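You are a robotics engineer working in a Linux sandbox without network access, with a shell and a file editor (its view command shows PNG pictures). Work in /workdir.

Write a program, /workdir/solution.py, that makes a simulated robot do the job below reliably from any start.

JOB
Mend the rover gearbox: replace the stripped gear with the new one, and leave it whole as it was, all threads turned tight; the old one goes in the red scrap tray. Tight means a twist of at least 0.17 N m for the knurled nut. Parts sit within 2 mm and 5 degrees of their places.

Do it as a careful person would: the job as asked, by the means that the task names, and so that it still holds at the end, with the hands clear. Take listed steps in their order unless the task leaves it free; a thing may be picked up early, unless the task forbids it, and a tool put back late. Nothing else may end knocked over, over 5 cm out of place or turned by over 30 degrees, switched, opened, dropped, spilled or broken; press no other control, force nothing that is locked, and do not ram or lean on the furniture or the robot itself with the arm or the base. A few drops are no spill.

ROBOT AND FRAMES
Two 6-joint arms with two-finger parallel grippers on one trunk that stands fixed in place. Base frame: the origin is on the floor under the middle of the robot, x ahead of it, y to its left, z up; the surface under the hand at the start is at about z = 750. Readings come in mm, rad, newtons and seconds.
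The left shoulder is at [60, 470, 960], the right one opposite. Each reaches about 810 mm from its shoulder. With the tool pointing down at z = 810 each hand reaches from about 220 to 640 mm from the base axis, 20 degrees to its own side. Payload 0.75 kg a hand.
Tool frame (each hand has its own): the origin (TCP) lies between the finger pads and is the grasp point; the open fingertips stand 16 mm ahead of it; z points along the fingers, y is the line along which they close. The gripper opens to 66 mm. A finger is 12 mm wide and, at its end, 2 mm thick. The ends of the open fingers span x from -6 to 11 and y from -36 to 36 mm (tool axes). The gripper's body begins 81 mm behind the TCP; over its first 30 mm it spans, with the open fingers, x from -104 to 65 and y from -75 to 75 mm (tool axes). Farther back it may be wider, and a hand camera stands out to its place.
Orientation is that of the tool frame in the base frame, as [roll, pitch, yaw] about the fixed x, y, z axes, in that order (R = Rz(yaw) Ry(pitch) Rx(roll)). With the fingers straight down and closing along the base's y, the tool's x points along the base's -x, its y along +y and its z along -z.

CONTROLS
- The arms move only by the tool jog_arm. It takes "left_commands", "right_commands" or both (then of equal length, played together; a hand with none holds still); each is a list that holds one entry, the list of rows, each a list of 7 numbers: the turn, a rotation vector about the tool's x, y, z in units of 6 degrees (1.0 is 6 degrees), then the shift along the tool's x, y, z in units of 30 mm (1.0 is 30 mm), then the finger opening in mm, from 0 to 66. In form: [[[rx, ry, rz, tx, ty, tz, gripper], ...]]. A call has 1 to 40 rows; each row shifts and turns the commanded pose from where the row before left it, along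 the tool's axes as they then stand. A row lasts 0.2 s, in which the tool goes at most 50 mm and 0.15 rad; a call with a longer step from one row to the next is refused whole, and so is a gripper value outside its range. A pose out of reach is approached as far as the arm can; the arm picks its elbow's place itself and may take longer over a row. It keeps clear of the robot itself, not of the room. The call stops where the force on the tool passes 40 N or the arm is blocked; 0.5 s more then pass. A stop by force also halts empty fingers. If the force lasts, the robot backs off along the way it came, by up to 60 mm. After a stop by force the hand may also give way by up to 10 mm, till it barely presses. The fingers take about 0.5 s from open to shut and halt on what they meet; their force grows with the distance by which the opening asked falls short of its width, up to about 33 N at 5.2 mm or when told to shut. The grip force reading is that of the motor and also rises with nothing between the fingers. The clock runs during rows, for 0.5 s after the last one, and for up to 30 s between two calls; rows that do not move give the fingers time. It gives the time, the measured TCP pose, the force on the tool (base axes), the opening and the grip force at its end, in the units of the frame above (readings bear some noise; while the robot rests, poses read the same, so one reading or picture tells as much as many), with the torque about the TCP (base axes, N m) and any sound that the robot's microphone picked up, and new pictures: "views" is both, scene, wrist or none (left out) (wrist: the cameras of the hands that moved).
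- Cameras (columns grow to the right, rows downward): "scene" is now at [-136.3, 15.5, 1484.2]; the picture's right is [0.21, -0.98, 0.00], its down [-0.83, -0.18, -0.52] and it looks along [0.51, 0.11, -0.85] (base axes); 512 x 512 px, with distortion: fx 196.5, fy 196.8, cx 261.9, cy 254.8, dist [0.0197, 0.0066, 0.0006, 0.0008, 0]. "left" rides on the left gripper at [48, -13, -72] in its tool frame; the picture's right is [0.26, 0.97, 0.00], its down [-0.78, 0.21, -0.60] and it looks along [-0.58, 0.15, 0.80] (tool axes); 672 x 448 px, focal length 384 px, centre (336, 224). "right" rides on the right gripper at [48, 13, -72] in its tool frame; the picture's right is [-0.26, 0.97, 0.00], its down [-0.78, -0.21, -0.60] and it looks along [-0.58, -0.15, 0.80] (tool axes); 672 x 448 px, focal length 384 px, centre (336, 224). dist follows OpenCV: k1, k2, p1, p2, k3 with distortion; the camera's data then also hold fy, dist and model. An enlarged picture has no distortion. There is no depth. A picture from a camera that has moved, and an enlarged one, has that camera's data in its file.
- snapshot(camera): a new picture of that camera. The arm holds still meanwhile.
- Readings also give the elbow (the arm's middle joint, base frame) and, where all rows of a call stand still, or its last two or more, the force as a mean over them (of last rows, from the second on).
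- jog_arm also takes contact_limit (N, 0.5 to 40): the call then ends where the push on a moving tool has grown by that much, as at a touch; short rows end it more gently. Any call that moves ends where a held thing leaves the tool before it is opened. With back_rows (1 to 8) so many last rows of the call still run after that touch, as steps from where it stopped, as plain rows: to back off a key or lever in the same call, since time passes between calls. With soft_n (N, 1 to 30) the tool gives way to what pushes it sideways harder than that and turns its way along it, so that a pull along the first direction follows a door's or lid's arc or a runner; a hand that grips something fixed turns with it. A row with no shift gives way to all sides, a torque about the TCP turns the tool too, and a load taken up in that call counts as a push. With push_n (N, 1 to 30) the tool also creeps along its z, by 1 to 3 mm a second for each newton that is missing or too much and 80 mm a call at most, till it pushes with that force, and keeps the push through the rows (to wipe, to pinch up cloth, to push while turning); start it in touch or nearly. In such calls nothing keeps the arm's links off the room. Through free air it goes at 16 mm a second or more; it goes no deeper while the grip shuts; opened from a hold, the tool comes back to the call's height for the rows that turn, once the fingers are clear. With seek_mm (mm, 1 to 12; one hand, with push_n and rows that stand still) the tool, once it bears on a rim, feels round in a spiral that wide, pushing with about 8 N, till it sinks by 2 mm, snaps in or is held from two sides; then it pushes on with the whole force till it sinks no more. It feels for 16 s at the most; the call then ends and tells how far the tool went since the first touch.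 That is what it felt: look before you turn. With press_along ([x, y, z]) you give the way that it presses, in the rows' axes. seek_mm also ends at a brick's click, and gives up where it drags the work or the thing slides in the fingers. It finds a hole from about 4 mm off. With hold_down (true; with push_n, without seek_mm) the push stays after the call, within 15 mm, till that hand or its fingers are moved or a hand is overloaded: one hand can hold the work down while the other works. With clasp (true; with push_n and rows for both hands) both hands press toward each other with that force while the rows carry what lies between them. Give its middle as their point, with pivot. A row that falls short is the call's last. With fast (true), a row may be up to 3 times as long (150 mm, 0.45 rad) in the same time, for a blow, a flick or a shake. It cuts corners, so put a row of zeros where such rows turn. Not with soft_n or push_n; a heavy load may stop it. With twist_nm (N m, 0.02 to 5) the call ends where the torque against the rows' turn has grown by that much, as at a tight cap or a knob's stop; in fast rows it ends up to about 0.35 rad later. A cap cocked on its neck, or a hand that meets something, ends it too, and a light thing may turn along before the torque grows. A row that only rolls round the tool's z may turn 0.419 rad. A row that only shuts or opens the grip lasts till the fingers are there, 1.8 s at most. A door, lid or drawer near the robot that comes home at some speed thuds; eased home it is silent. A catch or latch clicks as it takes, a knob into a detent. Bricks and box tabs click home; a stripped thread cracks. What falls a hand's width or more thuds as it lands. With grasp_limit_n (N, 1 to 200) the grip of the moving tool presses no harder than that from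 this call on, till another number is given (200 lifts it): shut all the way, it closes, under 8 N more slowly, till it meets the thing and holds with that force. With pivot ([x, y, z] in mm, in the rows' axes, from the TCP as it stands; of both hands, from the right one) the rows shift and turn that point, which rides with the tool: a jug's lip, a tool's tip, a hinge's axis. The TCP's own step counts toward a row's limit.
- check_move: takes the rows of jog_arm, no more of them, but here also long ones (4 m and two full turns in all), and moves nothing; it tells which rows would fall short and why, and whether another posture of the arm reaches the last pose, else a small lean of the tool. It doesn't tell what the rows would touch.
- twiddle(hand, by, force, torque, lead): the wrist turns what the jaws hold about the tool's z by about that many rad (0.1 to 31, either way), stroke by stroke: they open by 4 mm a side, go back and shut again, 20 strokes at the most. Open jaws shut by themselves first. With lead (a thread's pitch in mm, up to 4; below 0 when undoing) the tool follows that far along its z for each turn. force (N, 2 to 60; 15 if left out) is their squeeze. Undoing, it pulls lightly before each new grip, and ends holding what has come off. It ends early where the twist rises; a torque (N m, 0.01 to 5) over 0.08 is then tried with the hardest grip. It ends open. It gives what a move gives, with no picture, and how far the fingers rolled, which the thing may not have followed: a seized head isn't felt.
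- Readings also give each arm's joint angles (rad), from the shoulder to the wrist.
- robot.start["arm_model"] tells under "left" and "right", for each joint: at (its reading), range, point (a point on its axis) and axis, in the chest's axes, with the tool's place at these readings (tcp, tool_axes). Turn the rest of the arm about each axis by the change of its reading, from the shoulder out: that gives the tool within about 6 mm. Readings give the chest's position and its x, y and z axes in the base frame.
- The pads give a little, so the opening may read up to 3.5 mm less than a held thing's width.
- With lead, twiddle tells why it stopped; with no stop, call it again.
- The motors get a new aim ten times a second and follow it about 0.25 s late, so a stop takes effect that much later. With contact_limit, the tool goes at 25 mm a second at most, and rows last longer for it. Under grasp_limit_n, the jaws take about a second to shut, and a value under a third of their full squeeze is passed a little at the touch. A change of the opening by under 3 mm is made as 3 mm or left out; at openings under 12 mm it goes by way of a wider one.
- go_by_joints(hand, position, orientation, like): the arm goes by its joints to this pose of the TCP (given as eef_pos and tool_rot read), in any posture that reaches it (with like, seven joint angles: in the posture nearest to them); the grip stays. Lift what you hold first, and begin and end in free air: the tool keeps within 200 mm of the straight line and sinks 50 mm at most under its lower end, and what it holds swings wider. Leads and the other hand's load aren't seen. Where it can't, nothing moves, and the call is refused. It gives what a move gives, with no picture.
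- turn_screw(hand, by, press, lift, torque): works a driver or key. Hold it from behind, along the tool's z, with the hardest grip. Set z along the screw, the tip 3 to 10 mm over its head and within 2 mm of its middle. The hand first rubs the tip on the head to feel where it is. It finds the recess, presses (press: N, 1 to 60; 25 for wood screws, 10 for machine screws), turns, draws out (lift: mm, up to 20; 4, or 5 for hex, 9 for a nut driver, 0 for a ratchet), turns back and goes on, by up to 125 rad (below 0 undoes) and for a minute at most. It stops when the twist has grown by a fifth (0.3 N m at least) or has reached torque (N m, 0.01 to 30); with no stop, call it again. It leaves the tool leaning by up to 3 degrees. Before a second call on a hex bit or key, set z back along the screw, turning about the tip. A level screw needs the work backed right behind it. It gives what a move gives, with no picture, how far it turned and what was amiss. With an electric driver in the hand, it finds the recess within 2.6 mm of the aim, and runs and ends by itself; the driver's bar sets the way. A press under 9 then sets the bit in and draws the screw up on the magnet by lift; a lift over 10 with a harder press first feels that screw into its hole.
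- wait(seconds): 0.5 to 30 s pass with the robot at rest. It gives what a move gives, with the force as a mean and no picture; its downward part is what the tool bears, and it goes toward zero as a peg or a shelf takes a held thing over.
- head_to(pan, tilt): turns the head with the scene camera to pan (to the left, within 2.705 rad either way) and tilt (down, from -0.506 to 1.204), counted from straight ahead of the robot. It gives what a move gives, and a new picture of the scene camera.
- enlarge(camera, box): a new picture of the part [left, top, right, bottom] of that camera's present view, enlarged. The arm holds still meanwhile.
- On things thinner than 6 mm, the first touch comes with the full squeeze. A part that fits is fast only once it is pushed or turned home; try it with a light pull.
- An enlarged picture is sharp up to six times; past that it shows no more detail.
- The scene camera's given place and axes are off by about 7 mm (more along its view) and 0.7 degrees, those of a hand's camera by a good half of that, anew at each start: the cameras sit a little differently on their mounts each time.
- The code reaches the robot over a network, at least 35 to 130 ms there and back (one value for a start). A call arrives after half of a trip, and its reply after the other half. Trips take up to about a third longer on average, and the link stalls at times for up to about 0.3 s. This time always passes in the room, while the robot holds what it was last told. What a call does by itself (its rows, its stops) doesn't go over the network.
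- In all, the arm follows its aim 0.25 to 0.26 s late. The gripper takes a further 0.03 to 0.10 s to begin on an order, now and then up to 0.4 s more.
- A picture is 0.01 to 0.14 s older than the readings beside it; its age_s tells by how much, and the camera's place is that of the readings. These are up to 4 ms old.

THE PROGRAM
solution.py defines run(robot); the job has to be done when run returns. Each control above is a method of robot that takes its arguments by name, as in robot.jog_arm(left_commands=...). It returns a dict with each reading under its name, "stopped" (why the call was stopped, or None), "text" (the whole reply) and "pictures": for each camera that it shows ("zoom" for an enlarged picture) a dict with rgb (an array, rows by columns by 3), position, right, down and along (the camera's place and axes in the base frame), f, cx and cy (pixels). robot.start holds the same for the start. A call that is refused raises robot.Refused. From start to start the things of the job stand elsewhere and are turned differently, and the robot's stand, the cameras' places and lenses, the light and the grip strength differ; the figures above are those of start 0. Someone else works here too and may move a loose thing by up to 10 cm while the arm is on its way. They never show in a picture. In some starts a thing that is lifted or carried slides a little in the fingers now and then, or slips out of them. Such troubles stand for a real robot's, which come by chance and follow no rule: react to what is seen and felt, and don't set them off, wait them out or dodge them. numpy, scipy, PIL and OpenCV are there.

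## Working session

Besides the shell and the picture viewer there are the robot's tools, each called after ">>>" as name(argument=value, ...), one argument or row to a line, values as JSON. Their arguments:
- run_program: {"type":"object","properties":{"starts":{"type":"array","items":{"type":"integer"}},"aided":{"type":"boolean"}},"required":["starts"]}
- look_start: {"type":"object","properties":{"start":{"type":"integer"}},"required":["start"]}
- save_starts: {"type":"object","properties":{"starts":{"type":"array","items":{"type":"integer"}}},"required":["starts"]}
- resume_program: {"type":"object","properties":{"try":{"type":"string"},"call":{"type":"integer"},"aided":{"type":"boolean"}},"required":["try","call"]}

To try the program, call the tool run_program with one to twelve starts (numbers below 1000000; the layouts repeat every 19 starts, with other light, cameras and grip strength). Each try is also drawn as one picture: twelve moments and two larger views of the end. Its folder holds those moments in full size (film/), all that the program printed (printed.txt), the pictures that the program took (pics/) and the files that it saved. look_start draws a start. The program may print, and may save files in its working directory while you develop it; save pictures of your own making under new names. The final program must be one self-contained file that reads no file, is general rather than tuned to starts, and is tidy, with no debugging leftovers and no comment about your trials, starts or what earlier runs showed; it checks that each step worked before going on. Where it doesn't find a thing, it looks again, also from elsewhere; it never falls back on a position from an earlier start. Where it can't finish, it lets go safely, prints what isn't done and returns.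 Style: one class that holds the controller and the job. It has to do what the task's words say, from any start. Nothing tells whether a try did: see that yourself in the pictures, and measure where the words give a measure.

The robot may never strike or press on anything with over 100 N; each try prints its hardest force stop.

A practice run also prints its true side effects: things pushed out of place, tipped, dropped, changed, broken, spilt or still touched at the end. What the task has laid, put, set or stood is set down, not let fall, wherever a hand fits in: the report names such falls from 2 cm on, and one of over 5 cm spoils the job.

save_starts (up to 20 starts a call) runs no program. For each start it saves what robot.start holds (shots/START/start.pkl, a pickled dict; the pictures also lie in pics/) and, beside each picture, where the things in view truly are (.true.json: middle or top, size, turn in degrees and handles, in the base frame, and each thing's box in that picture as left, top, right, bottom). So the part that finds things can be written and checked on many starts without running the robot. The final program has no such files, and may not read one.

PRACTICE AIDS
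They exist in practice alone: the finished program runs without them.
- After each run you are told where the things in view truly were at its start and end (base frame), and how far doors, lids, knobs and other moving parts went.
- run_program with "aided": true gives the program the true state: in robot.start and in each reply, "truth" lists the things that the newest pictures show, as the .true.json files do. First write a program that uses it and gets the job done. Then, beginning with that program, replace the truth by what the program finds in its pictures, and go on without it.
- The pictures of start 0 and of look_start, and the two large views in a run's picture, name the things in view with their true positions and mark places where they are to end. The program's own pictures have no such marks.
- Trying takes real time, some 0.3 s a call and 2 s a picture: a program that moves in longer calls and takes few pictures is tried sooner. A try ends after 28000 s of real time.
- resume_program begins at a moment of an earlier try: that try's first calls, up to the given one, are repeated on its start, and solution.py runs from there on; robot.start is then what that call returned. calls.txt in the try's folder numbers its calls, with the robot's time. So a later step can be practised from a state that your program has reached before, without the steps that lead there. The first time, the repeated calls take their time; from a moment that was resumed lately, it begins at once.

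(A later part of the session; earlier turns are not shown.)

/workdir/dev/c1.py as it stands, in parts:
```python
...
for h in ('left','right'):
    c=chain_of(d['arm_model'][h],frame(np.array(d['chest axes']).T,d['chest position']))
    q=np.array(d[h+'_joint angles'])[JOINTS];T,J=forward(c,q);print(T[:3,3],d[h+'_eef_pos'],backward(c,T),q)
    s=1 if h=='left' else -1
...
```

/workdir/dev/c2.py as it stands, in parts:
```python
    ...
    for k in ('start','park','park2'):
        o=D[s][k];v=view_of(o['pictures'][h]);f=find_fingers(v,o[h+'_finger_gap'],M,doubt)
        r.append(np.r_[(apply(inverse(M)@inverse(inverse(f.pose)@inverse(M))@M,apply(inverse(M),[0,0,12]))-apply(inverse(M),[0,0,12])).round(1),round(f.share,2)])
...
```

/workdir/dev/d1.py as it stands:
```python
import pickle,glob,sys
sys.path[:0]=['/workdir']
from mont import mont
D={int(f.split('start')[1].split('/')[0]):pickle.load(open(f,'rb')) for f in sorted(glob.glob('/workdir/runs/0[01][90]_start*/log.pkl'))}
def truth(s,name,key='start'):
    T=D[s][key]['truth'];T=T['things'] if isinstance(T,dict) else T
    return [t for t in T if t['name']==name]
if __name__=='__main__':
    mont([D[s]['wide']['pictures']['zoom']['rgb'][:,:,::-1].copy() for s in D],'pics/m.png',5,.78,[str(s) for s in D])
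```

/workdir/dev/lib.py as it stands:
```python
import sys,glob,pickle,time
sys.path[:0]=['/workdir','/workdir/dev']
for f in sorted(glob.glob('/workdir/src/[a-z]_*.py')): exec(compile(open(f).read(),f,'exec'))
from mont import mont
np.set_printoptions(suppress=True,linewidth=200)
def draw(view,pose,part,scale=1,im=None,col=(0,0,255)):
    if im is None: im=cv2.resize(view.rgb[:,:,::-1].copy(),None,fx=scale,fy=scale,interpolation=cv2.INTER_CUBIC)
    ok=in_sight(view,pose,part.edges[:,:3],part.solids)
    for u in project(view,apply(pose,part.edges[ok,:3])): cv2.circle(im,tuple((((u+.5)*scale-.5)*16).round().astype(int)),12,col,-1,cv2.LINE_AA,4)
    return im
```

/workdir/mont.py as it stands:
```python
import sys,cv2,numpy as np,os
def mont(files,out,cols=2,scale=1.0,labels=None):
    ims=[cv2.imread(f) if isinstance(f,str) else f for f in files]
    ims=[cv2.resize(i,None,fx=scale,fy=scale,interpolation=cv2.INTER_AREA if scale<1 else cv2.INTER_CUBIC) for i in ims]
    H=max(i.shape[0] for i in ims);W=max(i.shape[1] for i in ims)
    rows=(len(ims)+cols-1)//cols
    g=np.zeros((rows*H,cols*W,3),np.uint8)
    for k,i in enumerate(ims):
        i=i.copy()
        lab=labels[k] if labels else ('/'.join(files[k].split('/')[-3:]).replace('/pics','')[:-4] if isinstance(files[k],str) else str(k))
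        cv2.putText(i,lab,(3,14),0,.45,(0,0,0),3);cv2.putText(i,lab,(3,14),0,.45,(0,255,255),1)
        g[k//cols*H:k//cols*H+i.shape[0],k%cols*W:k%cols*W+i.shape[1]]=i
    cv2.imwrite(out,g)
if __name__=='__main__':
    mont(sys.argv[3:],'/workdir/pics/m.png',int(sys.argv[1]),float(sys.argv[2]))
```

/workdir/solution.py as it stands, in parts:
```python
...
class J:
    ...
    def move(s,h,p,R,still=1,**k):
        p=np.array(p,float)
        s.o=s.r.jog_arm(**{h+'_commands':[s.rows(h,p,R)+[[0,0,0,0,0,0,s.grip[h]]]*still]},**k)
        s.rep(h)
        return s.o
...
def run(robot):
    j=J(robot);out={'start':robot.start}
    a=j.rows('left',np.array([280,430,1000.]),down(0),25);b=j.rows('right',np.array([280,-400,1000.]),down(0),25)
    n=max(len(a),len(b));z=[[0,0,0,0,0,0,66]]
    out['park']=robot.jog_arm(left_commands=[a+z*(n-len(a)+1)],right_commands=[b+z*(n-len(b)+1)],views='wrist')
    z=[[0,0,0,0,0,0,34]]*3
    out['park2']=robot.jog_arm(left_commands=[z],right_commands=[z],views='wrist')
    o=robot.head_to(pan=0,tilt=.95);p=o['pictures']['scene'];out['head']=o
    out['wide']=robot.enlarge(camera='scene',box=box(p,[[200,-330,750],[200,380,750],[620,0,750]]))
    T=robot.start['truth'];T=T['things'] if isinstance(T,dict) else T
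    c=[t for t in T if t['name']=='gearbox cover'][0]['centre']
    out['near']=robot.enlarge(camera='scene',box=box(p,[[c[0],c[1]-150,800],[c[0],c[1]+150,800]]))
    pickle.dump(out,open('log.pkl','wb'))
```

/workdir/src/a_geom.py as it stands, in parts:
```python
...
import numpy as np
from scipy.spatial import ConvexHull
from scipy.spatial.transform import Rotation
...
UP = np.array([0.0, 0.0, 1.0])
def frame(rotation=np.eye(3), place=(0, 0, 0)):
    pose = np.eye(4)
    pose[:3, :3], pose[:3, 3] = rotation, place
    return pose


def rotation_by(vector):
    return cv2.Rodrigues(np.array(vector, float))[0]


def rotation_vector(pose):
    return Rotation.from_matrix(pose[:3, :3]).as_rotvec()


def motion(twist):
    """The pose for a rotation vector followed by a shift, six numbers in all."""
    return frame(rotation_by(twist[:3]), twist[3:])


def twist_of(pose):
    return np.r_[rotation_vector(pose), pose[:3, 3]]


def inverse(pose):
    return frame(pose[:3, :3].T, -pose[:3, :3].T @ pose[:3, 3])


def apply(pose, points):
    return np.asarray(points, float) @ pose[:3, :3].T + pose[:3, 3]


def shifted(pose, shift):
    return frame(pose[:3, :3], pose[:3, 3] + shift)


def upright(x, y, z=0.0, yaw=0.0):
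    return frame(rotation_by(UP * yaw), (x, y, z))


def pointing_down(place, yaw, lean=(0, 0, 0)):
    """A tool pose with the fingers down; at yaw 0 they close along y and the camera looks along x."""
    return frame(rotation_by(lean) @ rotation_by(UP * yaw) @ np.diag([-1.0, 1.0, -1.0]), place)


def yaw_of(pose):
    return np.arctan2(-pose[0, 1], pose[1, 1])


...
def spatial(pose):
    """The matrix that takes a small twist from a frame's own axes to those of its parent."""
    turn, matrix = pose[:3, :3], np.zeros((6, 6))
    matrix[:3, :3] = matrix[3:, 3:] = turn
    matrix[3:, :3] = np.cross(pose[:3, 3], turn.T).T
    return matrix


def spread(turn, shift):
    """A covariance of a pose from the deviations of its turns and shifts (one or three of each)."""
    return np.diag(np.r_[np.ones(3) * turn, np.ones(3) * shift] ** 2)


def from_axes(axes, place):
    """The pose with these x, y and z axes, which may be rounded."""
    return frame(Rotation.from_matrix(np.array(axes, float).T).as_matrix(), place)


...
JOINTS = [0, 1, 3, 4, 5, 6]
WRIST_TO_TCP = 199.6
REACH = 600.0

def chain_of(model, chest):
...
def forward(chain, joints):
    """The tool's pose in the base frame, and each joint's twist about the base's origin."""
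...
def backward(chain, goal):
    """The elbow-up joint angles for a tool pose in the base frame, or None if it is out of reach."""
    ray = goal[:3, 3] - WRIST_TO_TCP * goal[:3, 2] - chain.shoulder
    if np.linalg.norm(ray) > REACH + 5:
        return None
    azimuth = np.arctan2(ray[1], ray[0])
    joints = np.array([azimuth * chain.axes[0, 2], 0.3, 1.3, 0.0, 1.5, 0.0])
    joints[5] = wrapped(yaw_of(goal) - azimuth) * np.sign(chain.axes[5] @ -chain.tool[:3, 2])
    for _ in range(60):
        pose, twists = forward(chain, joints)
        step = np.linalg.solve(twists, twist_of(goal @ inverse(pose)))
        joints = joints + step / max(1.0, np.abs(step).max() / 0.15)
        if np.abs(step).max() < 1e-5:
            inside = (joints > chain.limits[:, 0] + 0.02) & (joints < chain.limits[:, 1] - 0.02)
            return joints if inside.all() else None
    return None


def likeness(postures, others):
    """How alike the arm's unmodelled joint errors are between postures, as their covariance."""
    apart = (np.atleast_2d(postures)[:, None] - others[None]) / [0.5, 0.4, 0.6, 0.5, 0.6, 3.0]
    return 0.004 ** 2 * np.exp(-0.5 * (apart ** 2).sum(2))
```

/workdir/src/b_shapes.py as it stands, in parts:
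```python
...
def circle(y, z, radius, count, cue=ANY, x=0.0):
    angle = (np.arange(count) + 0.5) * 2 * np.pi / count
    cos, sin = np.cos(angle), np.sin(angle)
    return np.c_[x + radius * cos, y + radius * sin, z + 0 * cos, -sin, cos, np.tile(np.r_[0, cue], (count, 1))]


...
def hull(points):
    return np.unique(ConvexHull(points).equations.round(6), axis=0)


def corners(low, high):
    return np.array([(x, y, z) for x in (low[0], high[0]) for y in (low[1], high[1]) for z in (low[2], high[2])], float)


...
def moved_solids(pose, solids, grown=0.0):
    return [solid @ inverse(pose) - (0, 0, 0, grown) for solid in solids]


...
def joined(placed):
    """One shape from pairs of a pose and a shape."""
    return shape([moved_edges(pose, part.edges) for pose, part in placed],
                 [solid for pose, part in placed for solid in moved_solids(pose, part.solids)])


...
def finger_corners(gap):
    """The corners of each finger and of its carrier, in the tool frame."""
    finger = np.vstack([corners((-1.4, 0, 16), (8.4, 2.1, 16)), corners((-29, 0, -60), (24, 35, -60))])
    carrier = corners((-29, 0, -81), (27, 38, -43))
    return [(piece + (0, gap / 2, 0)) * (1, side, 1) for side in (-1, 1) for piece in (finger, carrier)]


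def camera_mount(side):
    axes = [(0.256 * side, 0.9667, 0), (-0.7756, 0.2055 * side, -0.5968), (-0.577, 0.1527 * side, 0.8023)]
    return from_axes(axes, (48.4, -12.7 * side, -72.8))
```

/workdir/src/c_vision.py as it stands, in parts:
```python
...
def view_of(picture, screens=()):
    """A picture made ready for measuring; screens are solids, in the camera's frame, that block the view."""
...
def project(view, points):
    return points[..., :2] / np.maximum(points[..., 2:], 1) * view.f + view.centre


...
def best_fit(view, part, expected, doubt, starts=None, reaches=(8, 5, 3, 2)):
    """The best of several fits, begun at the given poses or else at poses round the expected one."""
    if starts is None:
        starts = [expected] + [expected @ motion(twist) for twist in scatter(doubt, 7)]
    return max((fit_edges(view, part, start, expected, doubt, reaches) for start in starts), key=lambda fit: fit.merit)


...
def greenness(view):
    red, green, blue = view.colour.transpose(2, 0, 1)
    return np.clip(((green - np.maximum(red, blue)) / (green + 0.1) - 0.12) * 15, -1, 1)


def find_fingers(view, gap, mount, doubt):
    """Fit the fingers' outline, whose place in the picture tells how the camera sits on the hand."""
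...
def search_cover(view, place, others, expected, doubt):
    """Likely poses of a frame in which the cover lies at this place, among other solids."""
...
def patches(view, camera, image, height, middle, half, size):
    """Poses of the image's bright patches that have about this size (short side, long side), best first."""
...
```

View /workdir/pics/m.png

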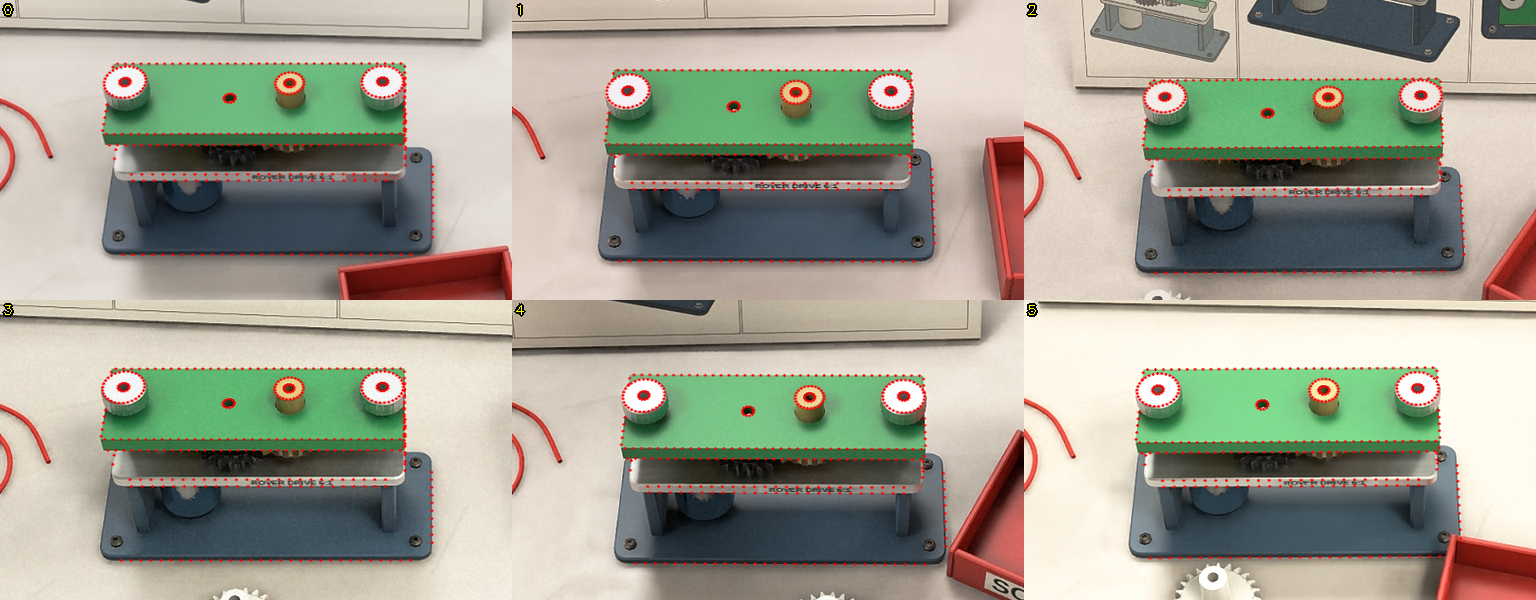

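```bash
cd /workdir && cat > src/d_control.py <<'EOF'
# ---------------------------------------------------------------------------------------- the job

OPEN = 66.0
TABLE_Z = 750.0
WORK_AREA = np.array([[200.0, -330.0, TABLE_Z], [200.0, 380.0, TABLE_Z], [620.0, 0.0, TABLE_Z]])


class GearboxRepair:
    """Controls both arms and does the job. A step that cannot be done raises RuntimeError."""

    def __init__(self, robot):
        self.robot, self.now = robot, dict(robot.start)
        chest = from_axes(self.now["chest axes"], self.now["chest position"])
        self.arms = []
        for name, side in (("left", 1), ("right", -1)):
            arm = SimpleNamespace(
                name=name, side=side, chain=chain_of(self.now["arm_model"][name], chest), grip=OPEN, held=None,
                base=np.eye(4), offsets=np.zeros(6), mount=camera_mount(side), mount_doubt=spread(0.007, 4.5),
                sights=[], postures=np.zeros((0, 6)), ripple=np.zeros((0, 6)), parked=False)
            self.take_up_command(arm)
            self.arms.append(arm)
        self.base, self.head = np.eye(4), None
        self.parts = {
            name: SimpleNamespace(name=name, shape=form, seat=seat, pose=seat, state="seated") for name, form, seat in (
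                ("left nut", NUT, upright(0, STUD_Y, NUT_Z)), ("right nut", NUT, upright(0, -STUD_Y, NUT_Z)),
                ("cover", COVER, upright(0, 0, COVER_Z)), ("old gear", OLD_GEAR, upright(0, AXLE_Y, GEAR_Z)))}

    # ------------------------------------------------------------------------- readings and motion

    def call(self, control, **arguments):
        reply = getattr(self.robot, control)(**arguments)
        self.now.update({key: value for key, value in reply.items() if key != "pictures"})
        return reply

    def joints(self, arm):
        return np.array(self.now[arm.name + "_joint angles"])[JOINTS]

    def gap(self, arm):
        return self.now[arm.name + "_finger_gap"]

    def true_joints(self, arm, joints):
        return joints + arm.offsets + likeness(joints, arm.postures)[0] @ arm.ripple

    def tool(self, arm):
        """Where the tool truly is, as far as the hand's camera has told."""
        return arm.base @ forward(arm.chain, self.true_joints(arm, self.joints(arm)))[0]

    def joints_for(self, arm, pose):
        """The joint readings at which the tool truly has this pose, or None if it cannot get there."""
        true = backward(arm.chain, inverse(arm.base) @ pose)
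        if true is None:
            return None
        joints = 2 * true - self.true_joints(arm, true)
        joints += true - self.true_joints(arm, joints)
        inside = (joints > arm.chain.limits[:, 0] + 0.03) & (joints < arm.chain.limits[:, 1] - 0.03)
        return joints if inside.all() and joints[2] > STRAIGHT_ELBOW else None

    def take_up_command(self, arm):
        """Go on from the measured pose, after the robot has ended a move by itself."""
        arm.goal, arm.lag, arm.skew = self.joints(arm), np.zeros(3), np.zeros(3)
        arm.command = forward(arm.chain, arm.goal)[0]

    def rows_to(self, arm, joints, step):
        """Rows that take the tool along a straight line to the pose of these joint readings."""
        end = forward(arm.chain, joints)[0][:3, 3] + arm.lag
        start, spin = arm.command[:3, 3].copy(), joints - arm.goal
        turn = np.abs(spin[5] - spin[0]) + np.abs(spin[3]) + np.abs(spin[1] + spin[2] + spin[4])
        count = max(1, int(np.ceil(max(np.linalg.norm(end - start) / step, turn / 0.12))))
        rows = []
        for share in np.arange(1, count + 1) / count:
            facing = rotation_by(arm.skew) @ forward(arm.chain, arm.goal + share * spin)[0][:3, :3]
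            pose = frame(facing, start + share * (end - start))
            rows.append([*(twist_of(inverse(arm.command) @ pose) / ROW_UNITS).tolist(), arm.grip])
            arm.command = pose
        arm.goal = joints
        return rows

    def jog(self, arm, rows, **options):
        """Play rows; the reply tells why they were stopped, if they were."""
        for first in range(0, len(rows), 40):
            reply = self.call("jog_arm", **{arm.name + "_commands": [rows[first:first + 40]]}, **options)
            if reply["stopped"] or any("out of reach" in key for key in reply):
                self.take_up_command(arm)
                break
        arm.parked = False
        return reply

    def still(self, arm, count):
        return [[0.0] * 6 + [arm.grip]] * count

    def move(self, arm, *poses, step=35.0, **options):
        targets = [self.joints_for(arm, pose) for pose in poses]
        if any(joints is None for joints in targets):
            raise RuntimeError(f"the {arm.name} hand cannot reach {poses[-1][:3, 3].round()}")
        return self.jog(arm, [row for joints in targets for row in self.rows_to(arm, joints, step)], **options)

    def settle(self, arm, pose, within=0.5, height=1.5, step=35.0):
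        """Move to a pose, then make up for friction and sag until the readings show it reached."""
        self.move(arm, pose, step=step)
        for _ in range(14):
            tool = self.tool(arm)
            miss, skew = pose[:3, 3] - tool[:3, 3], rotation_vector(pose @ inverse(tool))
            askew = np.linalg.norm(skew) > 0.018
            if np.hypot(*miss[:2]) < within and abs(miss[2]) < height and not askew:
                return True
            miss[2] *= abs(miss[2]) > height / 2
            arm.lag = np.clip(arm.lag + miss @ arm.base[:3, :3], -25, 25)
            arm.skew = np.clip(arm.skew + askew * skew @ arm.base[:3, :3], -0.08, 0.08)
            self.move(arm, pose)
        return False

    def set_grip(self, arm, opening, **options):
        arm.grip = float(opening)
        self.jog(arm, self.still(arm, 3), **options)
        return self.gap(arm)

    def toward(self, arm, place):
        """The bearing of a place from the arm's shoulder."""
        ray = np.asarray(place)[:2] - apply(arm.base, arm.chain.shoulder)[:2]
        return np.arctan2(ray[1], ray[0])

    def reaching(self, arm, place, yaw, most=0.7):
        """The tool pose at this place and yaw that leans no more than the arm needs, or None."""
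        bearing = self.toward(arm, place)
        for lean in np.arange(0, most, 0.01):
            pose = pointing_down(place, yaw, lean * np.array([np.sin(bearing), -np.cos(bearing), 0]))
            if self.joints_for(arm, pose) is not None:
                return pose
        return None

    # ------------------------------------------------------------------------- seeing and calibrating

    def gearbox(self):
        """The housing with the parts that sit in it."""
        return joined([(np.eye(4), HOUSING)] + [(part.pose, part.shape) for part in self.parts.values() if part.state == "seated"])

    def calibrate(self, arm):
        """Fit joint offsets, the arm's place and the camera's mount to all sights of the gearbox."""
        count = len(arm.sights)
        arm.postures = np.array([sight.joints for sight in arm.sights])
        arm.ripple = np.vstack([arm.ripple, np.zeros((count - len(arm.ripple), 6))])
        doubt = block_diag(np.eye(6) * 0.04 ** 2, np.eye(3) * 9.0 ** 2, arm.mount_doubt,
                           np.kron(likeness(arm.postures, arm.postures) + np.eye(count) * 0.0008 ** 2, np.eye(6)))
        noise = block_diag(*[sight.noise for sight in arm.sights])
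        for _ in range(3):
            slopes, misses = np.zeros((6 * count, len(doubt))), []
            state = np.r_[arm.offsets, arm.base[:3, 3] - self.base[:3, 3], twist_of(inverse(arm.seen_mount) @ arm.mount),
                          (likeness(arm.postures, arm.postures) @ arm.ripple).ravel()]
            for k, sight in enumerate(arm.sights):
                camera, rows = self.camera_slopes(arm, sight.joints)
                slopes[6 * k:6 * k + 6, :15], slopes[6 * k:6 * k + 6, 15 + 6 * k:21 + 6 * k] = rows, rows[:, :6]
                misses.append(twist_of(sight.camera @ inverse(camera)))
            arm.gain = slopes.T @ np.linalg.inv(slopes @ doubt @ slopes.T + noise)
            pull = arm.gain @ (np.ravel(misses) + slopes @ state)
            state, arm.ripple = doubt @ pull, pull[15:].reshape(count, 6)
            arm.offsets, arm.base, arm.mount = state[:6], shifted(self.base, state[6:9]), arm.seen_mount @ motion(state[9:15])
        arm.gain = arm.gain @ slopes

    def camera_slopes(self, arm, joints):
        """The camera's pose at these readings, and its twist for each of the calibrated numbers."""
        pose, twists = forward(arm.chain, self.true_joints(arm, joints))
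        camera = arm.base @ pose @ arm.mount
        return camera, np.c_[spatial(arm.base) @ twists, np.eye(6)[:, 3:], spatial(camera)]

    def camera_doubt(self, arm):
        """Where the camera is expected to be, and the covariance of that."""
        joints = self.joints(arm)
        camera, rows = self.camera_slopes(arm, joints)
        shared = block_diag(np.eye(6) * 0.04 ** 2, np.eye(3) * 9.0 ** 2, arm.mount_doubt)
        doubt = rows @ shared @ rows.T + rows[:, :6] @ rows[:, :6].T * (0.004 ** 2 + 0.0015 ** 2)
        if arm.sights:
            link = np.c_[rows @ shared, rows[:, :6] @ np.kron(likeness(joints, arm.postures), np.eye(6))]
            doubt = doubt - link @ arm.gain @ link.T
        return camera, doubt + spread(0.001, 0.3)

    def look(self, arm, anchor=True):
        """Take a picture with a hand; where the gearbox shows in it, the arm's calibration is renewed."""
        picture = self.call("snapshot", camera=arm.name)["pictures"][arm.name]
        fingers = [hull(piece) for piece in finger_corners(self.gap(arm))]
        view = view_of(picture, moved_solids(inverse(arm.mount), fingers, 1.0))
        view.anchored = anchor and self.anchor(arm, view)
        view.camera = self.tool(arm) @ arm.mount
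        return view

    def anchor(self, arm, view):
        camera, doubt = self.camera_doubt(arm)
        gearbox, starts = self.gearbox(), None
        if len(arm.sights) < 3:
            starts = search_cover(view, self.parts["cover"].pose, gearbox.solids[3:], inverse(camera), doubt)
        fit = best_fit(view, gearbox, inverse(camera), doubt * 2, starts)
        self.note(arm, view, fit, camera, doubt)
        if fit.support < 30 or fit.share < 0.35:
            return False
        noise = np.linalg.inv(fit.information + np.linalg.inv(spread(0.05, 10))) + spread(0.0008, 0.1)
        arm.sights.append(SimpleNamespace(joints=self.joints(arm), camera=inverse(fit.pose), noise=noise))
        self.calibrate(arm)
        return True

    def measure_mount(self, arm, picture):
        turned = spatial(arm.mount)
        fit = find_fingers(view_of(picture), self.gap(arm), arm.mount, turned @ arm.mount_doubt @ turned.T)
        if fit.share < 0.6:
            return False
        arm.seen_mount = arm.mount = inverse(fit.pose)
        arm.mount_doubt = np.linalg.inv(np.linalg.inv(arm.mount_doubt) + turned.T @ fit.information @ turned) + spread(0, 0.15)
        return True

    def overview(self, points):
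        """An enlarged picture from the head that takes in these points of the base frame."""
        pixels = project(self.head, apply(inverse(self.head.camera), points))
        middle, half = (pixels.min(0) + pixels.max(0)) / 2, np.ptp(pixels, axis=0).max() / 2
        box = np.clip(np.r_[middle - half, middle + half], 0, 511)
        view = view_of(self.call("enlarge", camera="scene", box=[int(edge) for edge in box])["pictures"]["zoom"])
        view.camera = self.base @ view.camera
        return view

    def park(self, arm):
        """Take a hand aside, out of the other's way and of the head's view."""
        if not arm.parked:
            self.jog(arm, self.rows_to(arm, backward(arm.chain, pointing_down((280, 420 * arm.side, 1010), 0)), 35))
            arm.parked = True

    def find_gearbox(self):
        whole = self.gearbox()
        for pan in (0.0, 0.3, -0.3):
            self.head = view_of(self.call("head_to", pan=pan, tilt=0.95)["pictures"]["scene"])
            wide = self.overview(WORK_AREA * (1, 1 + 2 * abs(pan), 1))
            for place in patches(wide, wide.camera, greenness(wide), TABLE_Z + NUT_Z, (400, 0), 500, (56, 168)):
                place, doubt, fits = shifted(place, UP * TABLE_Z), spread((0.015, 0.015, 0.03), (8, 8, 10)), []
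                near = self.overview(apply(place, corners((-50, -130, 0), (50, 130, 110))))
                for yaw in (0, np.pi):
                    expected = inverse(near.camera) @ place @ upright(0, 0, 0, yaw)
                    starts = search_cover(near, self.parts["cover"].pose, whole.solids[3:], expected, doubt)
                    fits.append(best_fit(near, whole, expected, doubt, starts))
                fit = max(fits, key=lambda each: each.merit)
                if fit.share > 0.38:
                    self.base = inverse(near.camera @ fit.pose)
                    return
        raise RuntimeError("the gearbox was not found")

EOF
python3 - <<'EOF'
s=open('/workdir/src/a_geom.py').read()
s=s.replace("from scipy.spatial import","from scipy.linalg import block_diag\nfrom scipy.spatial import",1)
s=s.replace("REACH = 600.0","REACH = 605.0\nSTRAIGHT_ELBOW = 0.45\nROW_UNITS = np.repeat([np.radians(6), 30.0], 3)").replace("REACH + 5","REACH")
open('/workdir/src/a_geom.py','w').write(s)
EOF
cat > dev/hook.py <<'EOF'


# ======== development hooks ========
import pickle, os, time, traceback
np.set_printoptions(suppress=True, linewidth=200)
class Dev(GearboxRepair):
    ncall = 0
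    def call(self, control, **a):
        self.ncall += 1
        r = GearboxRepair.call(self, control, **a)
        with open('trace.txt', 'a') as f:
            f.write(f"--- {self.ncall} {control} " + str({k: (len(v[0]) if 'commands' in k else v) for k, v in a.items()}) + '\n' + r['text'] + '\n')
        if r.get('stopped'): print(self.ncall, control, 'STOPPED', r['stopped'])
        if r.get('pictures'):
            self.lastpic = r
            st = {k: v for k, v in self.__dict__.items() if k not in ('robot', 'head', 'lastpic')}
            pickle.dump(dict(reply=r, state=st), open(f'v{self.ncall:04d}.pkl', 'wb'))
        return r
    def note(self, arm, view, fit, camera, doubt):
        d = twist_of(inverse(fit.pose) @ inverse(camera)); t = self.tool(arm)[:3, 3]
        print(self.ncall, 'sight', arm.name[0], round(fit.support), round(fit.share, 2), np.degrees(d[:3]).round(2), (apply(motion(d), t) - t).round(1), 'maha', round(float(d @ np.linalg.solve(doubt, d)), 1))
    def say(self, arm, tag=''):
        t = self.tool(arm); n = arm.name
        print(self.ncall, tag, n[0], t[:3, 3].round(1), 'tilt', np.degrees(t[:2, 2]).round(1), 'yaw', round(np.degrees(yaw_of(t)), 1), 'gap', self.gap(arm), 'F', self.now[n + '_ft_force'], self.now[n + '_wrist_torque'], 'lag', arm.lag.round(1), 't', self.now['t'])
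    def check(self, tag):
        print('CHECK', tag, 'call', self.ncall)
        pickle.dump({k: v for k, v in self.__dict__.items() if k not in ('robot', 'lastpic')}, open(f'ck_{tag}.pkl', 'wb'))
    def load(self, path):
        self.__dict__.update(pickle.load(open('/workdir/runs/' + path, 'rb')))
    def truth(self, *names):
        T = self.now.get('truth') or []
        for t in (T['things'] if isinstance(T, dict) else T):
            if any(n in t['name'] for n in names): print('    truth', t['name'], t.get('centre'), t.get('yaw'), t.get('tilt'))
EOF
cat > mk.sh <<'EOF'
#!/bin/bash
cd /workdir; if [ -n "$1" ]; then cat src/[a-z]_*.py dev/hook.py $1 > solution.py; else cat src/[a-z]_*.py > solution.py; fi; python3 -c "import ast;ast.parse(open('solution.py').read())"
EOF
chmod +x mk.sh
cat > dev/e1.py <<'EOF'
def run(robot):
    j = Dev(robot); L, R = j.arms
    for a in j.arms: print(j.measure_mount(a, robot.start['pictures'][a.name]))
    for a in j.arms: j.park(a)
    j.find_gearbox(); print(inverse(j.base)[:3, 3])
    for a in j.arms: a.base = j.base.copy()
    for p, yaw in (((-70, 20, 200), 0), ((0, 60, 190), -1.5), ((-20, 72, 160), -.7)):
        j.move(L, j.reaching(L, p, yaw)); j.look(L); j.say(L)
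    j.check('cal')
    j.set_grip(L, 42)
    yaw = j.toward(L, (0, 72))
    print(j.settle(L, pointing_down((0, 72, 140), yaw))); j.say(L); j.look(L)
    print(j.settle(L, pointing_down((0, 72, 118), yaw), height=.8)); j.say(L); j.look(L); j.say(L)
    j.check('nut')
    j.set_grip(L, 0); j.say(L); j.look(L); j.say(L)
    for k in range(3):
        r = j.call('twiddle', hand='left', by=-12.0, lead=-1.0); print(r['text'].split('\n')[-3:]); j.say(L, 'tw'); j.look(L, False); j.truth('nut')
EOF
./mk.sh dev/e1.py
```

```text
(no output)
```

>>> run_program(
  starts=[3],
  aided=true,
)

```text
start 3: the program ran to its end; ended at 224 s after 40 calls; force stops 0; side effects: none; picture: runs/011_start3/film.png
truly, at the start (base frame, mm): double gear middle [420.0, 110.0, 827.0], turned -90.0 degrees; new gear middle [329.0, 107.0, 767.0], turned -88.0 degrees; gearbox cover middle [420.0, 95.0, 844.0], turned -90.0 degrees; knurled nut middle [420.0, 167.0, 856.0], turned -90.0 degrees; knurled nut middle [420.0, 23.0, 856.0], turned -90.0 degrees; stripped gear middle [422.0, 75.0, 844.0], turned -90.0 degrees; red scrap tray top [458.0, -130.0, 754.0], turned -173.0 degrees; scrap tray middle [458.0, -130.0, 765.0], turned -173.0 degrees; red jumper lead middle [461.0, 296.0, 752.0]; leaflet middle [665.0, 102.0, 883.0], turned -93.0 degrees; black jumper lead middle [405.0, 540.0, 752.0]
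truly, at the end (base frame, mm): double gear middle [420.0, 110.0, 827.0], turned -90.0 degrees; new gear middle [329.0, 107.0, 767.0], turned -88.0 degrees; gearbox cover middle [420.0, 95.0, 844.0], turned -90.0 degrees; knurled nut middle [420.0, 167.0, 862.0], turned -159.0 degrees; knurled nut middle [420.0, 23.0, 856.0], turned -90.0 degrees; stripped gear middle [422.0, 75.0, 844.0], turned -90.0 degrees; red scrap tray top [458.0, -130.0, 754.0], turned -173.0 degrees; red jumper lead middle [461.0, 296.0, 752.0]; leaflet middle [665.0, 102.0, 883.0], turned -93.0 degrees; scrap tray middle [458.0, -130.0, 765.0], turned -173.0 degrees; black jumper lead middle [405.0, 540.0, 752.0]; insulating tape middle [750.0, 450.0, 759.0], turned -90.0 degrees
True
True
[430.35012624 105.30976264 746.13775411]
7 sight l 146 0.62 [ 2.09 -0.43 -1.64] [10.  13.7 -4.4] maha 1.8
7  l [-61.1  37.7 195.8] tilt [0.4 2.4] yaw -2.0 gap 66.0 F [-2.4, 2.4, 0.0] [0.01, -0.01, -0.02] lag [0. 0. 0.] t 9.3
9 sight l 203 0.66 [ 0.1  -0.33 -0.03] [ 0.5 -3.2  0.8] maha 4.1
9  l [ -2.4  56.  191.5] tilt [0.4 0.1] yaw -85.9 gap 66.0 F [-3.6, 2.7, 0.1] [-0.01, -0.02, -0.01] lag [0. 0. 0.] t 12.9
11 sight l 129 0.62 [-0.14 -0.03 -0.1 ] [ 1.4 -0.4  0.5] maha 2.6
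11  l [-18.6  69.7 154.7] tilt [-0.4  0.4] yaw -40.8 gap 66.0 F [3.6, -3.0, 0.0] [-0.03, 0.03, -0.06] lag [0. 0. 0.] t 15.3
CHECK cal call 11
True
24  l [  0.1  72.4 139.2] tilt [ 0.1 -0.1] yaw -40.8 gap 42.0 F [3.3, -1.8, -0.4] [0.02, 0.04, -0.02] lag [0.2 1.9 5.5] t 26.0
25 sight l 111 0.58 [-0.07  0.04  0.09] [ 0.7  0.5 -0.1] maha 1.4
True
31  l [  0.3  71.8 118.8] tilt [-0.3  0.4] yaw -40.2 gap 42.0 F [-3.3, 3.1, -0.7] [-0.05, -0.03, -0.06] lag [-0.6 -3.3 -0.8] t 30.8
32 sight l 97 0.56 [0.04 0.04 0.1 ] [ 0.3  0.8 -0.4] maha 1.1
32  l [  0.5  72.3 118.6] tilt [-0.3  0.4] yaw -40.2 gap 42.0 F [-3.3, 3.1, -0.7] [-0.05, -0.03, -0.06] lag [-0.6 -3.3 -0.8] t 30.8
CHECK nut call 32
33  l [  0.3  71.7 118.1] tilt [-0.4  0.7] yaw -40.2 gap 23.6 F [-2.3, 4.0, 1.1] [-0.2, 0.02, -0.08] lag [-0.6 -3.3 -0.8] t 32.4
34 sight l 93 0.54 [-0.03  0.1   0.07] [-0.1  0.2  0.4] maha 1.5
34  l [  0.2  71.7 118.2] tilt [-0.4  0.6] yaw -40.2 gap 23.6 F [-2.3, 4.0, 1.1] [-0.2, 0.02, -0.08] lag [-0.6 -3.3 -0.8] t 32.4
['head pan, tilt: [-0.002, 0.949]', 'fingers rolled: -12.008', 'strokes: 5']
35 tw l [ -0.2  71.2 117.6] tilt [-1.1  1.3] yaw 105.2 gap 37.6 F [0.4, -0.8, 0.1] [0.0, -0.01, 0.05] lag [-0.6 -3.3 -0.8] t 86.5
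    truth knurled nut [420.0, 167.0, 858.0] -122.0 0
    truth knurled nut [420.0, 23.0, 856.0] -90.0 0
['head pan, tilt: [-0.002, 0.949]', 'fingers rolled: -12.008', 'strokes: 7']
37 tw l [  0.1  72.7 118.2] tilt [-1.2  1.5] yaw 71.2 gap 37.5 F [-0.6, -0.7, -0.4] [0.06, -0.01, 0.0] lag [-0.6 -3.3 -0.8] t 159.9
    truth knurled nut [420.0, 167.0, 860.0] -123.0 0
    truth knurled nut [420.0, 23.0, 856.0] -90.0 0
['head pan, tilt: [-0.002, 0.949]', 'fingers rolled: -12.008', 'strokes: 5']
39 tw l [ -0.1  72.1 120.4] tilt [-1.2  1.8] yaw 36.7 gap 37.6 F [0.9, -0.1, 0.5] [0.01, 0.0, -0.01] lag [-0.6 -3.3 -0.8] t 223.7
    truth knurled nut [420.0, 167.0, 862.0] -159.0 0
    truth knurled nut [420.0, 23.0, 856.0] -90.0 0
```

```bash
cd /workdir/runs/011*; cat printed.txt; grep -A28 twiddle trace.txt | grep -v -e ^right -e ^chest -e ^head | head -60
```

```text
True
True
[430.35012624 105.30976264 746.13775411]
7 sight l 146 0.62 [ 2.09 -0.43 -1.64] [10.  13.7 -4.4] maha 1.8
7  l [-61.1  37.7 195.8] tilt [0.4 2.4] yaw -2.0 gap 66.0 F [-2.4, 2.4, 0.0] [0.01, -0.01, -0.02] lag [0. 0. 0.] t 9.3
9 sight l 203 0.66 [ 0.1  -0.33 -0.03] [ 0.5 -3.2  0.8] maha 4.1
9  l [ -2.4  56.  191.5] tilt [0.4 0.1] yaw -85.9 gap 66.0 F [-3.6, 2.7, 0.1] [-0.01, -0.02, -0.01] lag [0. 0. 0.] t 12.9
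11 sight l 129 0.62 [-0.14 -0.03 -0.1 ] [ 1.4 -0.4  0.5] maha 2.6
11  l [-18.6  69.7 154.7] tilt [-0.4  0.4] yaw -40.8 gap 66.0 F [3.6, -3.0, 0.0] [-0.03, 0.03, -0.06] lag [0. 0. 0.] t 15.3
CHECK cal call 11
True
24  l [  0.1  72.4 139.2] tilt [ 0.1 -0.1] yaw -40.8 gap 42.0 F [3.3, -1.8, -0.4] [0.02, 0.04, -0.02] lag [0.2 1.9 5.5] t 26.0
25 sight l 111 0.58 [-0.07  0.04  0.09] [ 0.7  0.5 -0.1] maha 1.4
True
31  l [  0.3  71.8 118.8] tilt [-0.3  0.4] yaw -40.2 gap 42.0 F [-3.3, 3.1, -0.7] [-0.05, -0.03, -0.06] lag [-0.6 -3.3 -0.8] t 30.8
32 sight l 97 0.56 [0.04 0.04 0.1 ] [ 0.3  0.8 -0.4] maha 1.1
32  l [  0.5  72.3 118.6] tilt [-0.3  0.4] yaw -40.2 gap 42.0 F [-3.3, 3.1, -0.7] [-0.05, -0.03, -0.06] lag [-0.6 -3.3 -0.8] t 30.8
CHECK nut call 32
33  l [  0.3  71.7 118.1] tilt [-0.4  0.7] yaw -40.2 gap 23.6 F [-2.3, 4.0, 1.1] [-0.2, 0.02, -0.08] lag [-0.6 -3.3 -0.8] t 32.4
34 sight l 93 0.54 [-0.03  0.1   0.07] [-0.1  0.2  0.4] maha 1.5
34  l [  0.2  71.7 118.2] tilt [-0.4  0.6] yaw -40.2 gap 23.6 F [-2.3, 4.0, 1.1] [-0.2, 0.02, -0.08] lag [-0.6 -3.3 -0.8] t 32.4
['head pan, tilt: [-0.002, 0.949]', 'fingers rolled: -12.008', 'strokes: 5']
35 tw l [ -0.2  71.2 117.6] tilt [-1.1  1.3] yaw 105.2 gap 37.6 F [0.4, -0.8, 0.1] [0.0, -0.01, 0.05] lag [-0.6 -3.3 -0.8] t 86.5
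    truth knurled nut [420.0, 167.0, 858.0] -122.0 0
    truth knurled nut [420.0, 23.0, 856.0] -90.0 0
['head pan, tilt: [-0.002, 0.949]', 'fingers rolled: -12.008', 'strokes: 7']
37 tw l [  0.1  72.7 118.2] tilt [-1.2  1.5] yaw 71.2 gap 37.5 F [-0.6, -0.7, -0.4] [0.06, -0.01, 0.0] lag [-0.6 -3.3 -0.8] t 159.9
    truth knurled nut [420.0, 167.0, 860.0] -123.0 0
    truth knurled nut [420.0, 23.0, 856.0] -90.0 0
['head pan, tilt: [-0.002, 0.949]', 'fingers rolled: -12.008', 'strokes: 5']
39 tw l [ -0.1  72.1 120.4] tilt [-1.2  1.8] yaw 36.7 gap 37.6 F [0.9, -0.1, 0.5] [0.01, 0.0, -0.01] lag [-0.6 -3.3 -0.8] t 223.7
    truth knurled nut [420.0, 167.0, 862.0] -159.0 0
    truth knurled nut [420.0, 23.0, 856.0] -90.0 0
--- 35 twiddle {'hand': 'left', 'by': -12.0, 'lead': -1.0}
t: 86.5
left_eef_pos: [419.2, 162.1, 868.1]
left_tool_rot: [3.129, -0.002, -1.274]
left_ft_force: [0.4, -0.8, 0.1]
left_mean force: [0.18, -0.2, 0.08]
left_wrist_torque: [0.0, -0.01, 0.05]
left_finger_gap: 37.6
left_grasp_force: 0.0
left_joint angles: [0.705, 0.518, 0.0, 1.475, 0.012, 1.154, 2.567]
left_elbow: [212.9, 339.8, 1190.9]
fingers rolled: -12.008
strokes: 5
--- 36 snapshot {'camera': 'left'}
taken
--- 37 twiddle {'hand': 'left', 'by': -12.0, 'lead': -1.0}
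t: 159.9
left_eef_pos: [418.7, 163.5, 869.3]
left_tool_rot: [3.129, -0.005, -1.864]
left_ft_force: [-0.6, -0.7, -0.4]
left_mean force: [0.07, -0.17, 0.42]
left_wrist_torque: [0.06, -0.01, 0.0]
left_finger_gap: 37.5
left_grasp_force: 0.1
left_joint angles: [0.703, 0.517, 0.0, 1.475, 0.01, 1.159, 1.974]
left_elbow: [213.0, 341.0, 1191.1]
fingers rolled: -12.008
strokes: 7
--- 38 snapshot {'camera': 'left'}
taken
--- 39 twiddle {'hand': 'left', 'by': -12.0, 'lead': -1.0}
t: 223.7
left_eef_pos: [419.0, 163.1, 871.2]
left_tool_rot: [3.128, -0.009, -2.466]
left_ft_force: [0.9, -0.1, 0.5]
left_mean force: [-0.09, -0.2, -0.02]
left_wrist_torque: [0.01, 0.0, -0.01]
left_finger_gap: 37.6
left_grasp_force: 0.1
left_joint angles: [0.705, 0.518, 0.0, 1.466, 0.007, 1.173, 1.375]
left_elbow: [212.1, 340.0, 1191.0]
fingers rolled: -12.008
strokes: 5
--- 40 snapshot {'camera': 'left'}
taken
```

```bash
cd /workdir/runs; ls -l --time-style=full-iso 011*/v*.pkl 011*/ck* 011*/film.png 011*/solution.py | awk '{print $7,$9}'; ls -l --time-style=full-iso 009*/log.pkl 009*/solution.py 009*/film.png| awk '{print $7,$9}' | sort; nproc; ps aux --sort=-%cpu | head -5 | cut -c1-200
```

```text
00:17:26.956907235 011_start3/ck_cal.pkl
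00:18:05.376040823 011_start3/ck_nut.pkl
00:00:00.000000000 011_start3/film.png
00:16:48.437850032 011_start3/solution.py
00:17:03.537043961 011_start3/v0003.pkl
00:17:05.732829773 011_start3/v0004.pkl
00:17:07.329407878 011_start3/v0005.pkl
00:17:13.777553854 011_start3/v0007.pkl
00:17:21.745944806 011_start3/v0009.pkl
00:17:26.622934509 011_start3/v0011.pkl
00:17:52.418250148 011_start3/v0025.pkl
00:18:05.234555074 011_start3/v0032.pkl
00:18:12.874041985 011_start3/v0034.pkl
00:20:55.680033175 011_start3/v0036.pkl
00:23:53.660684920 011_start3/v0038.pkl
00:26:20.258710028 011_start3/v0040.pkl
00:00:00.000000000 009_start19/film.png
00:00:00.000000000 009_start20/film.png
00:00:00.000000000 009_start21/film.png
00:00:00.000000000 009_start22/film.png
00:00:00.000000000 009_start23/film.png
00:00:00.000000000 009_start24/film.png
00:00:00.000000000 009_start25/film.png
00:00:00.000000000 009_start26/film.png
00:00:00.000000000 009_start27/film.png
00:00:00.000000000 009_start28/film.png
00:07:10.355127078 009_start25/solution.py
00:07:12.366656182 009_start22/solution.py
00:07:12.647951588 009_start19/solution.py
00:07:12.952712599 009_start20/solution.py
00:07:33.336069207 009_start25/log.pkl
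00:07:35.184069124 009_start19/log.pkl
00:07:35.200069124 009_start22/log.pkl
00:07:35.232069122 009_start20/log.pkl
00:07:45.287471660 009_start21/solution.py
00:07:50.008839850 009_start24/solution.py
00:07:53.208704394 009_start26/solution.py
00:07:54.244347210 009_start28/solution.py
00:08:07.980067652 009_start21/log.pkl
00:08:11.576067490 009_start24/log.pkl
00:08:14.932067339 009_start26/log.pkl
00:08:21.144067060 009_start28/log.pkl
00:08:30.909748922 009_start27/solution.py
00:08:33.531208787 009_start23/solution.py
00:08:51.452420120 009_start27/log.pkl
00:08:55.932065498 009_start23/log.pkl
2
USER       PID %CPU %MEM    VSZ   RSS TTY      STAT START   TIME COMMAND
root         1  0.3  0.3  65096 12896 ?        S<Ll Dec27   0:16 /process_api --firecracker-init --addr 0.0.0.0:2024 --max-ws-buffer-size 32768 --block-local-connections --log-vsock-port 5002 --contro
root      1848  0.2  0.0      0     0 ?        I    00:01   0:04 [kdamond.0]
root      1786  0.0  0.0      0     0 ?        I    00:01   0:00 [kworker/0:0-cgroup_free]
```

```bash
cd /workdir; python3 mont.py 3 0.9 $(ls runs/011*/pics/*left.png | tail -6)
```

```text
(no output)
```

View /workdir/pics/m.png

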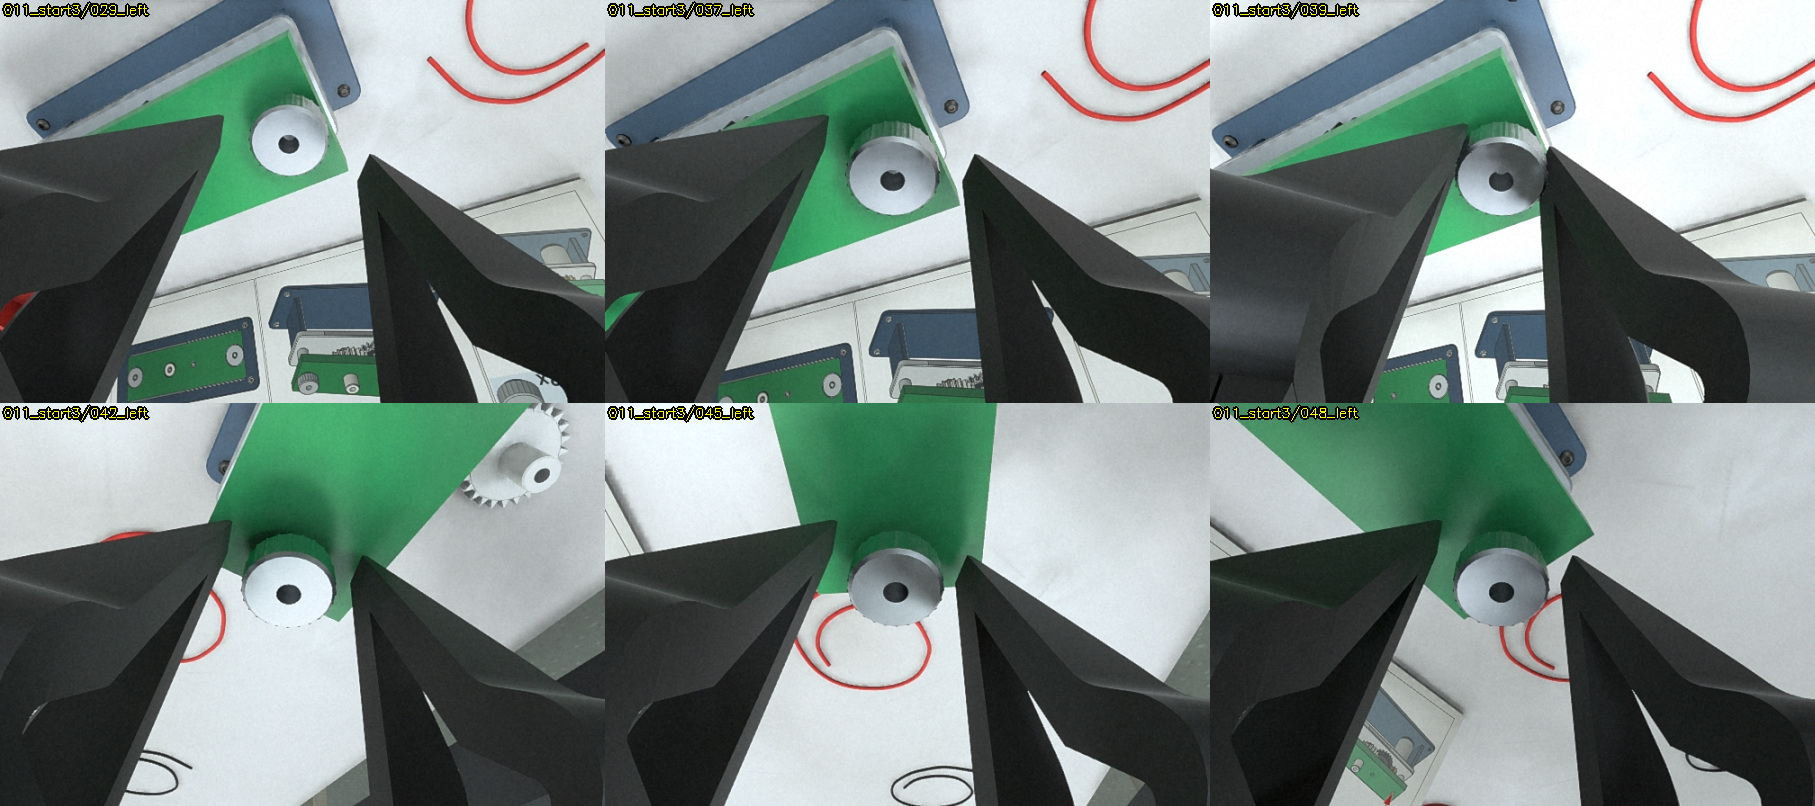

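```bash
cd /workdir; cat > dev/c4.py <<'EOF'
from lib import *
from d1 import D
for s in (19,20,22,24,25,36):
    v=view_of(D[s]['wide']['pictures']['zoom']);g=v.colour[:,200:300,1].mean(1);r=300+np.argmin(np.diff(g[300:400]))+.5
    d=v.camera[:3,:3]@np.r_[(np.array([250,r])-v.centre)/v.f,1];c=v.camera[:3,3]
    print(s,[(z,round((c+d*(z-c[2])/d[2])[0])) for z in (750,780,810,840)])
V=pickle.load(open('dev/poses2.pkl','rb'));L=pickle.load(open('runs/005_start1/log.pkl','rb'));ims=[]
for w in V:
    if w['s']==1 and w['i'] in (11,12,13,14,15,16,17,18,19,20,21):
        v=view_of(L[w['i']]['pictures'][w['h']]);im=v.rgb[:,:,::-1].copy()
        for (x,z),col in zip(((214,750),(200,780),(185,810),(171,840)),((0,0,255),(0,255,0),(255,0,0),(0,255,255))):
            P=apply(w['T'],np.array([(x,y,z) for y in range(-400,500,8)])-(370,45,750))
            for u in project(v,P[P[:,2]>20]): cv2.circle(im,tuple(u.astype(int)),1,col,-1)
        ims.append(im)
mont(ims[:6],'pics/m.png',3,.7)
EOF
python3 dev/c4.py; python3 - <<'EOF'
import cv2
a=cv2.imread('/workdir/runs/011_start3/film.png');print(a.shape)
EOF
```

```text
19 [(750, 222), (780, 208), (810, 194), (840, 179)]
20 [(750, 218), (780, 204), (810, 190), (840, 176)]
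22 [(750, 219), (780, 205), (810, 191), (840, 177)]
24 [(750, 220), (780, 206), (810, 192), (840, 177)]
25 [(750, 225), (780, 211), (810, 196), (840, 182)]
36 [(750, 207), (780, 193), (810, 180), (840, 166)]
(1000, 1280, 3)
```

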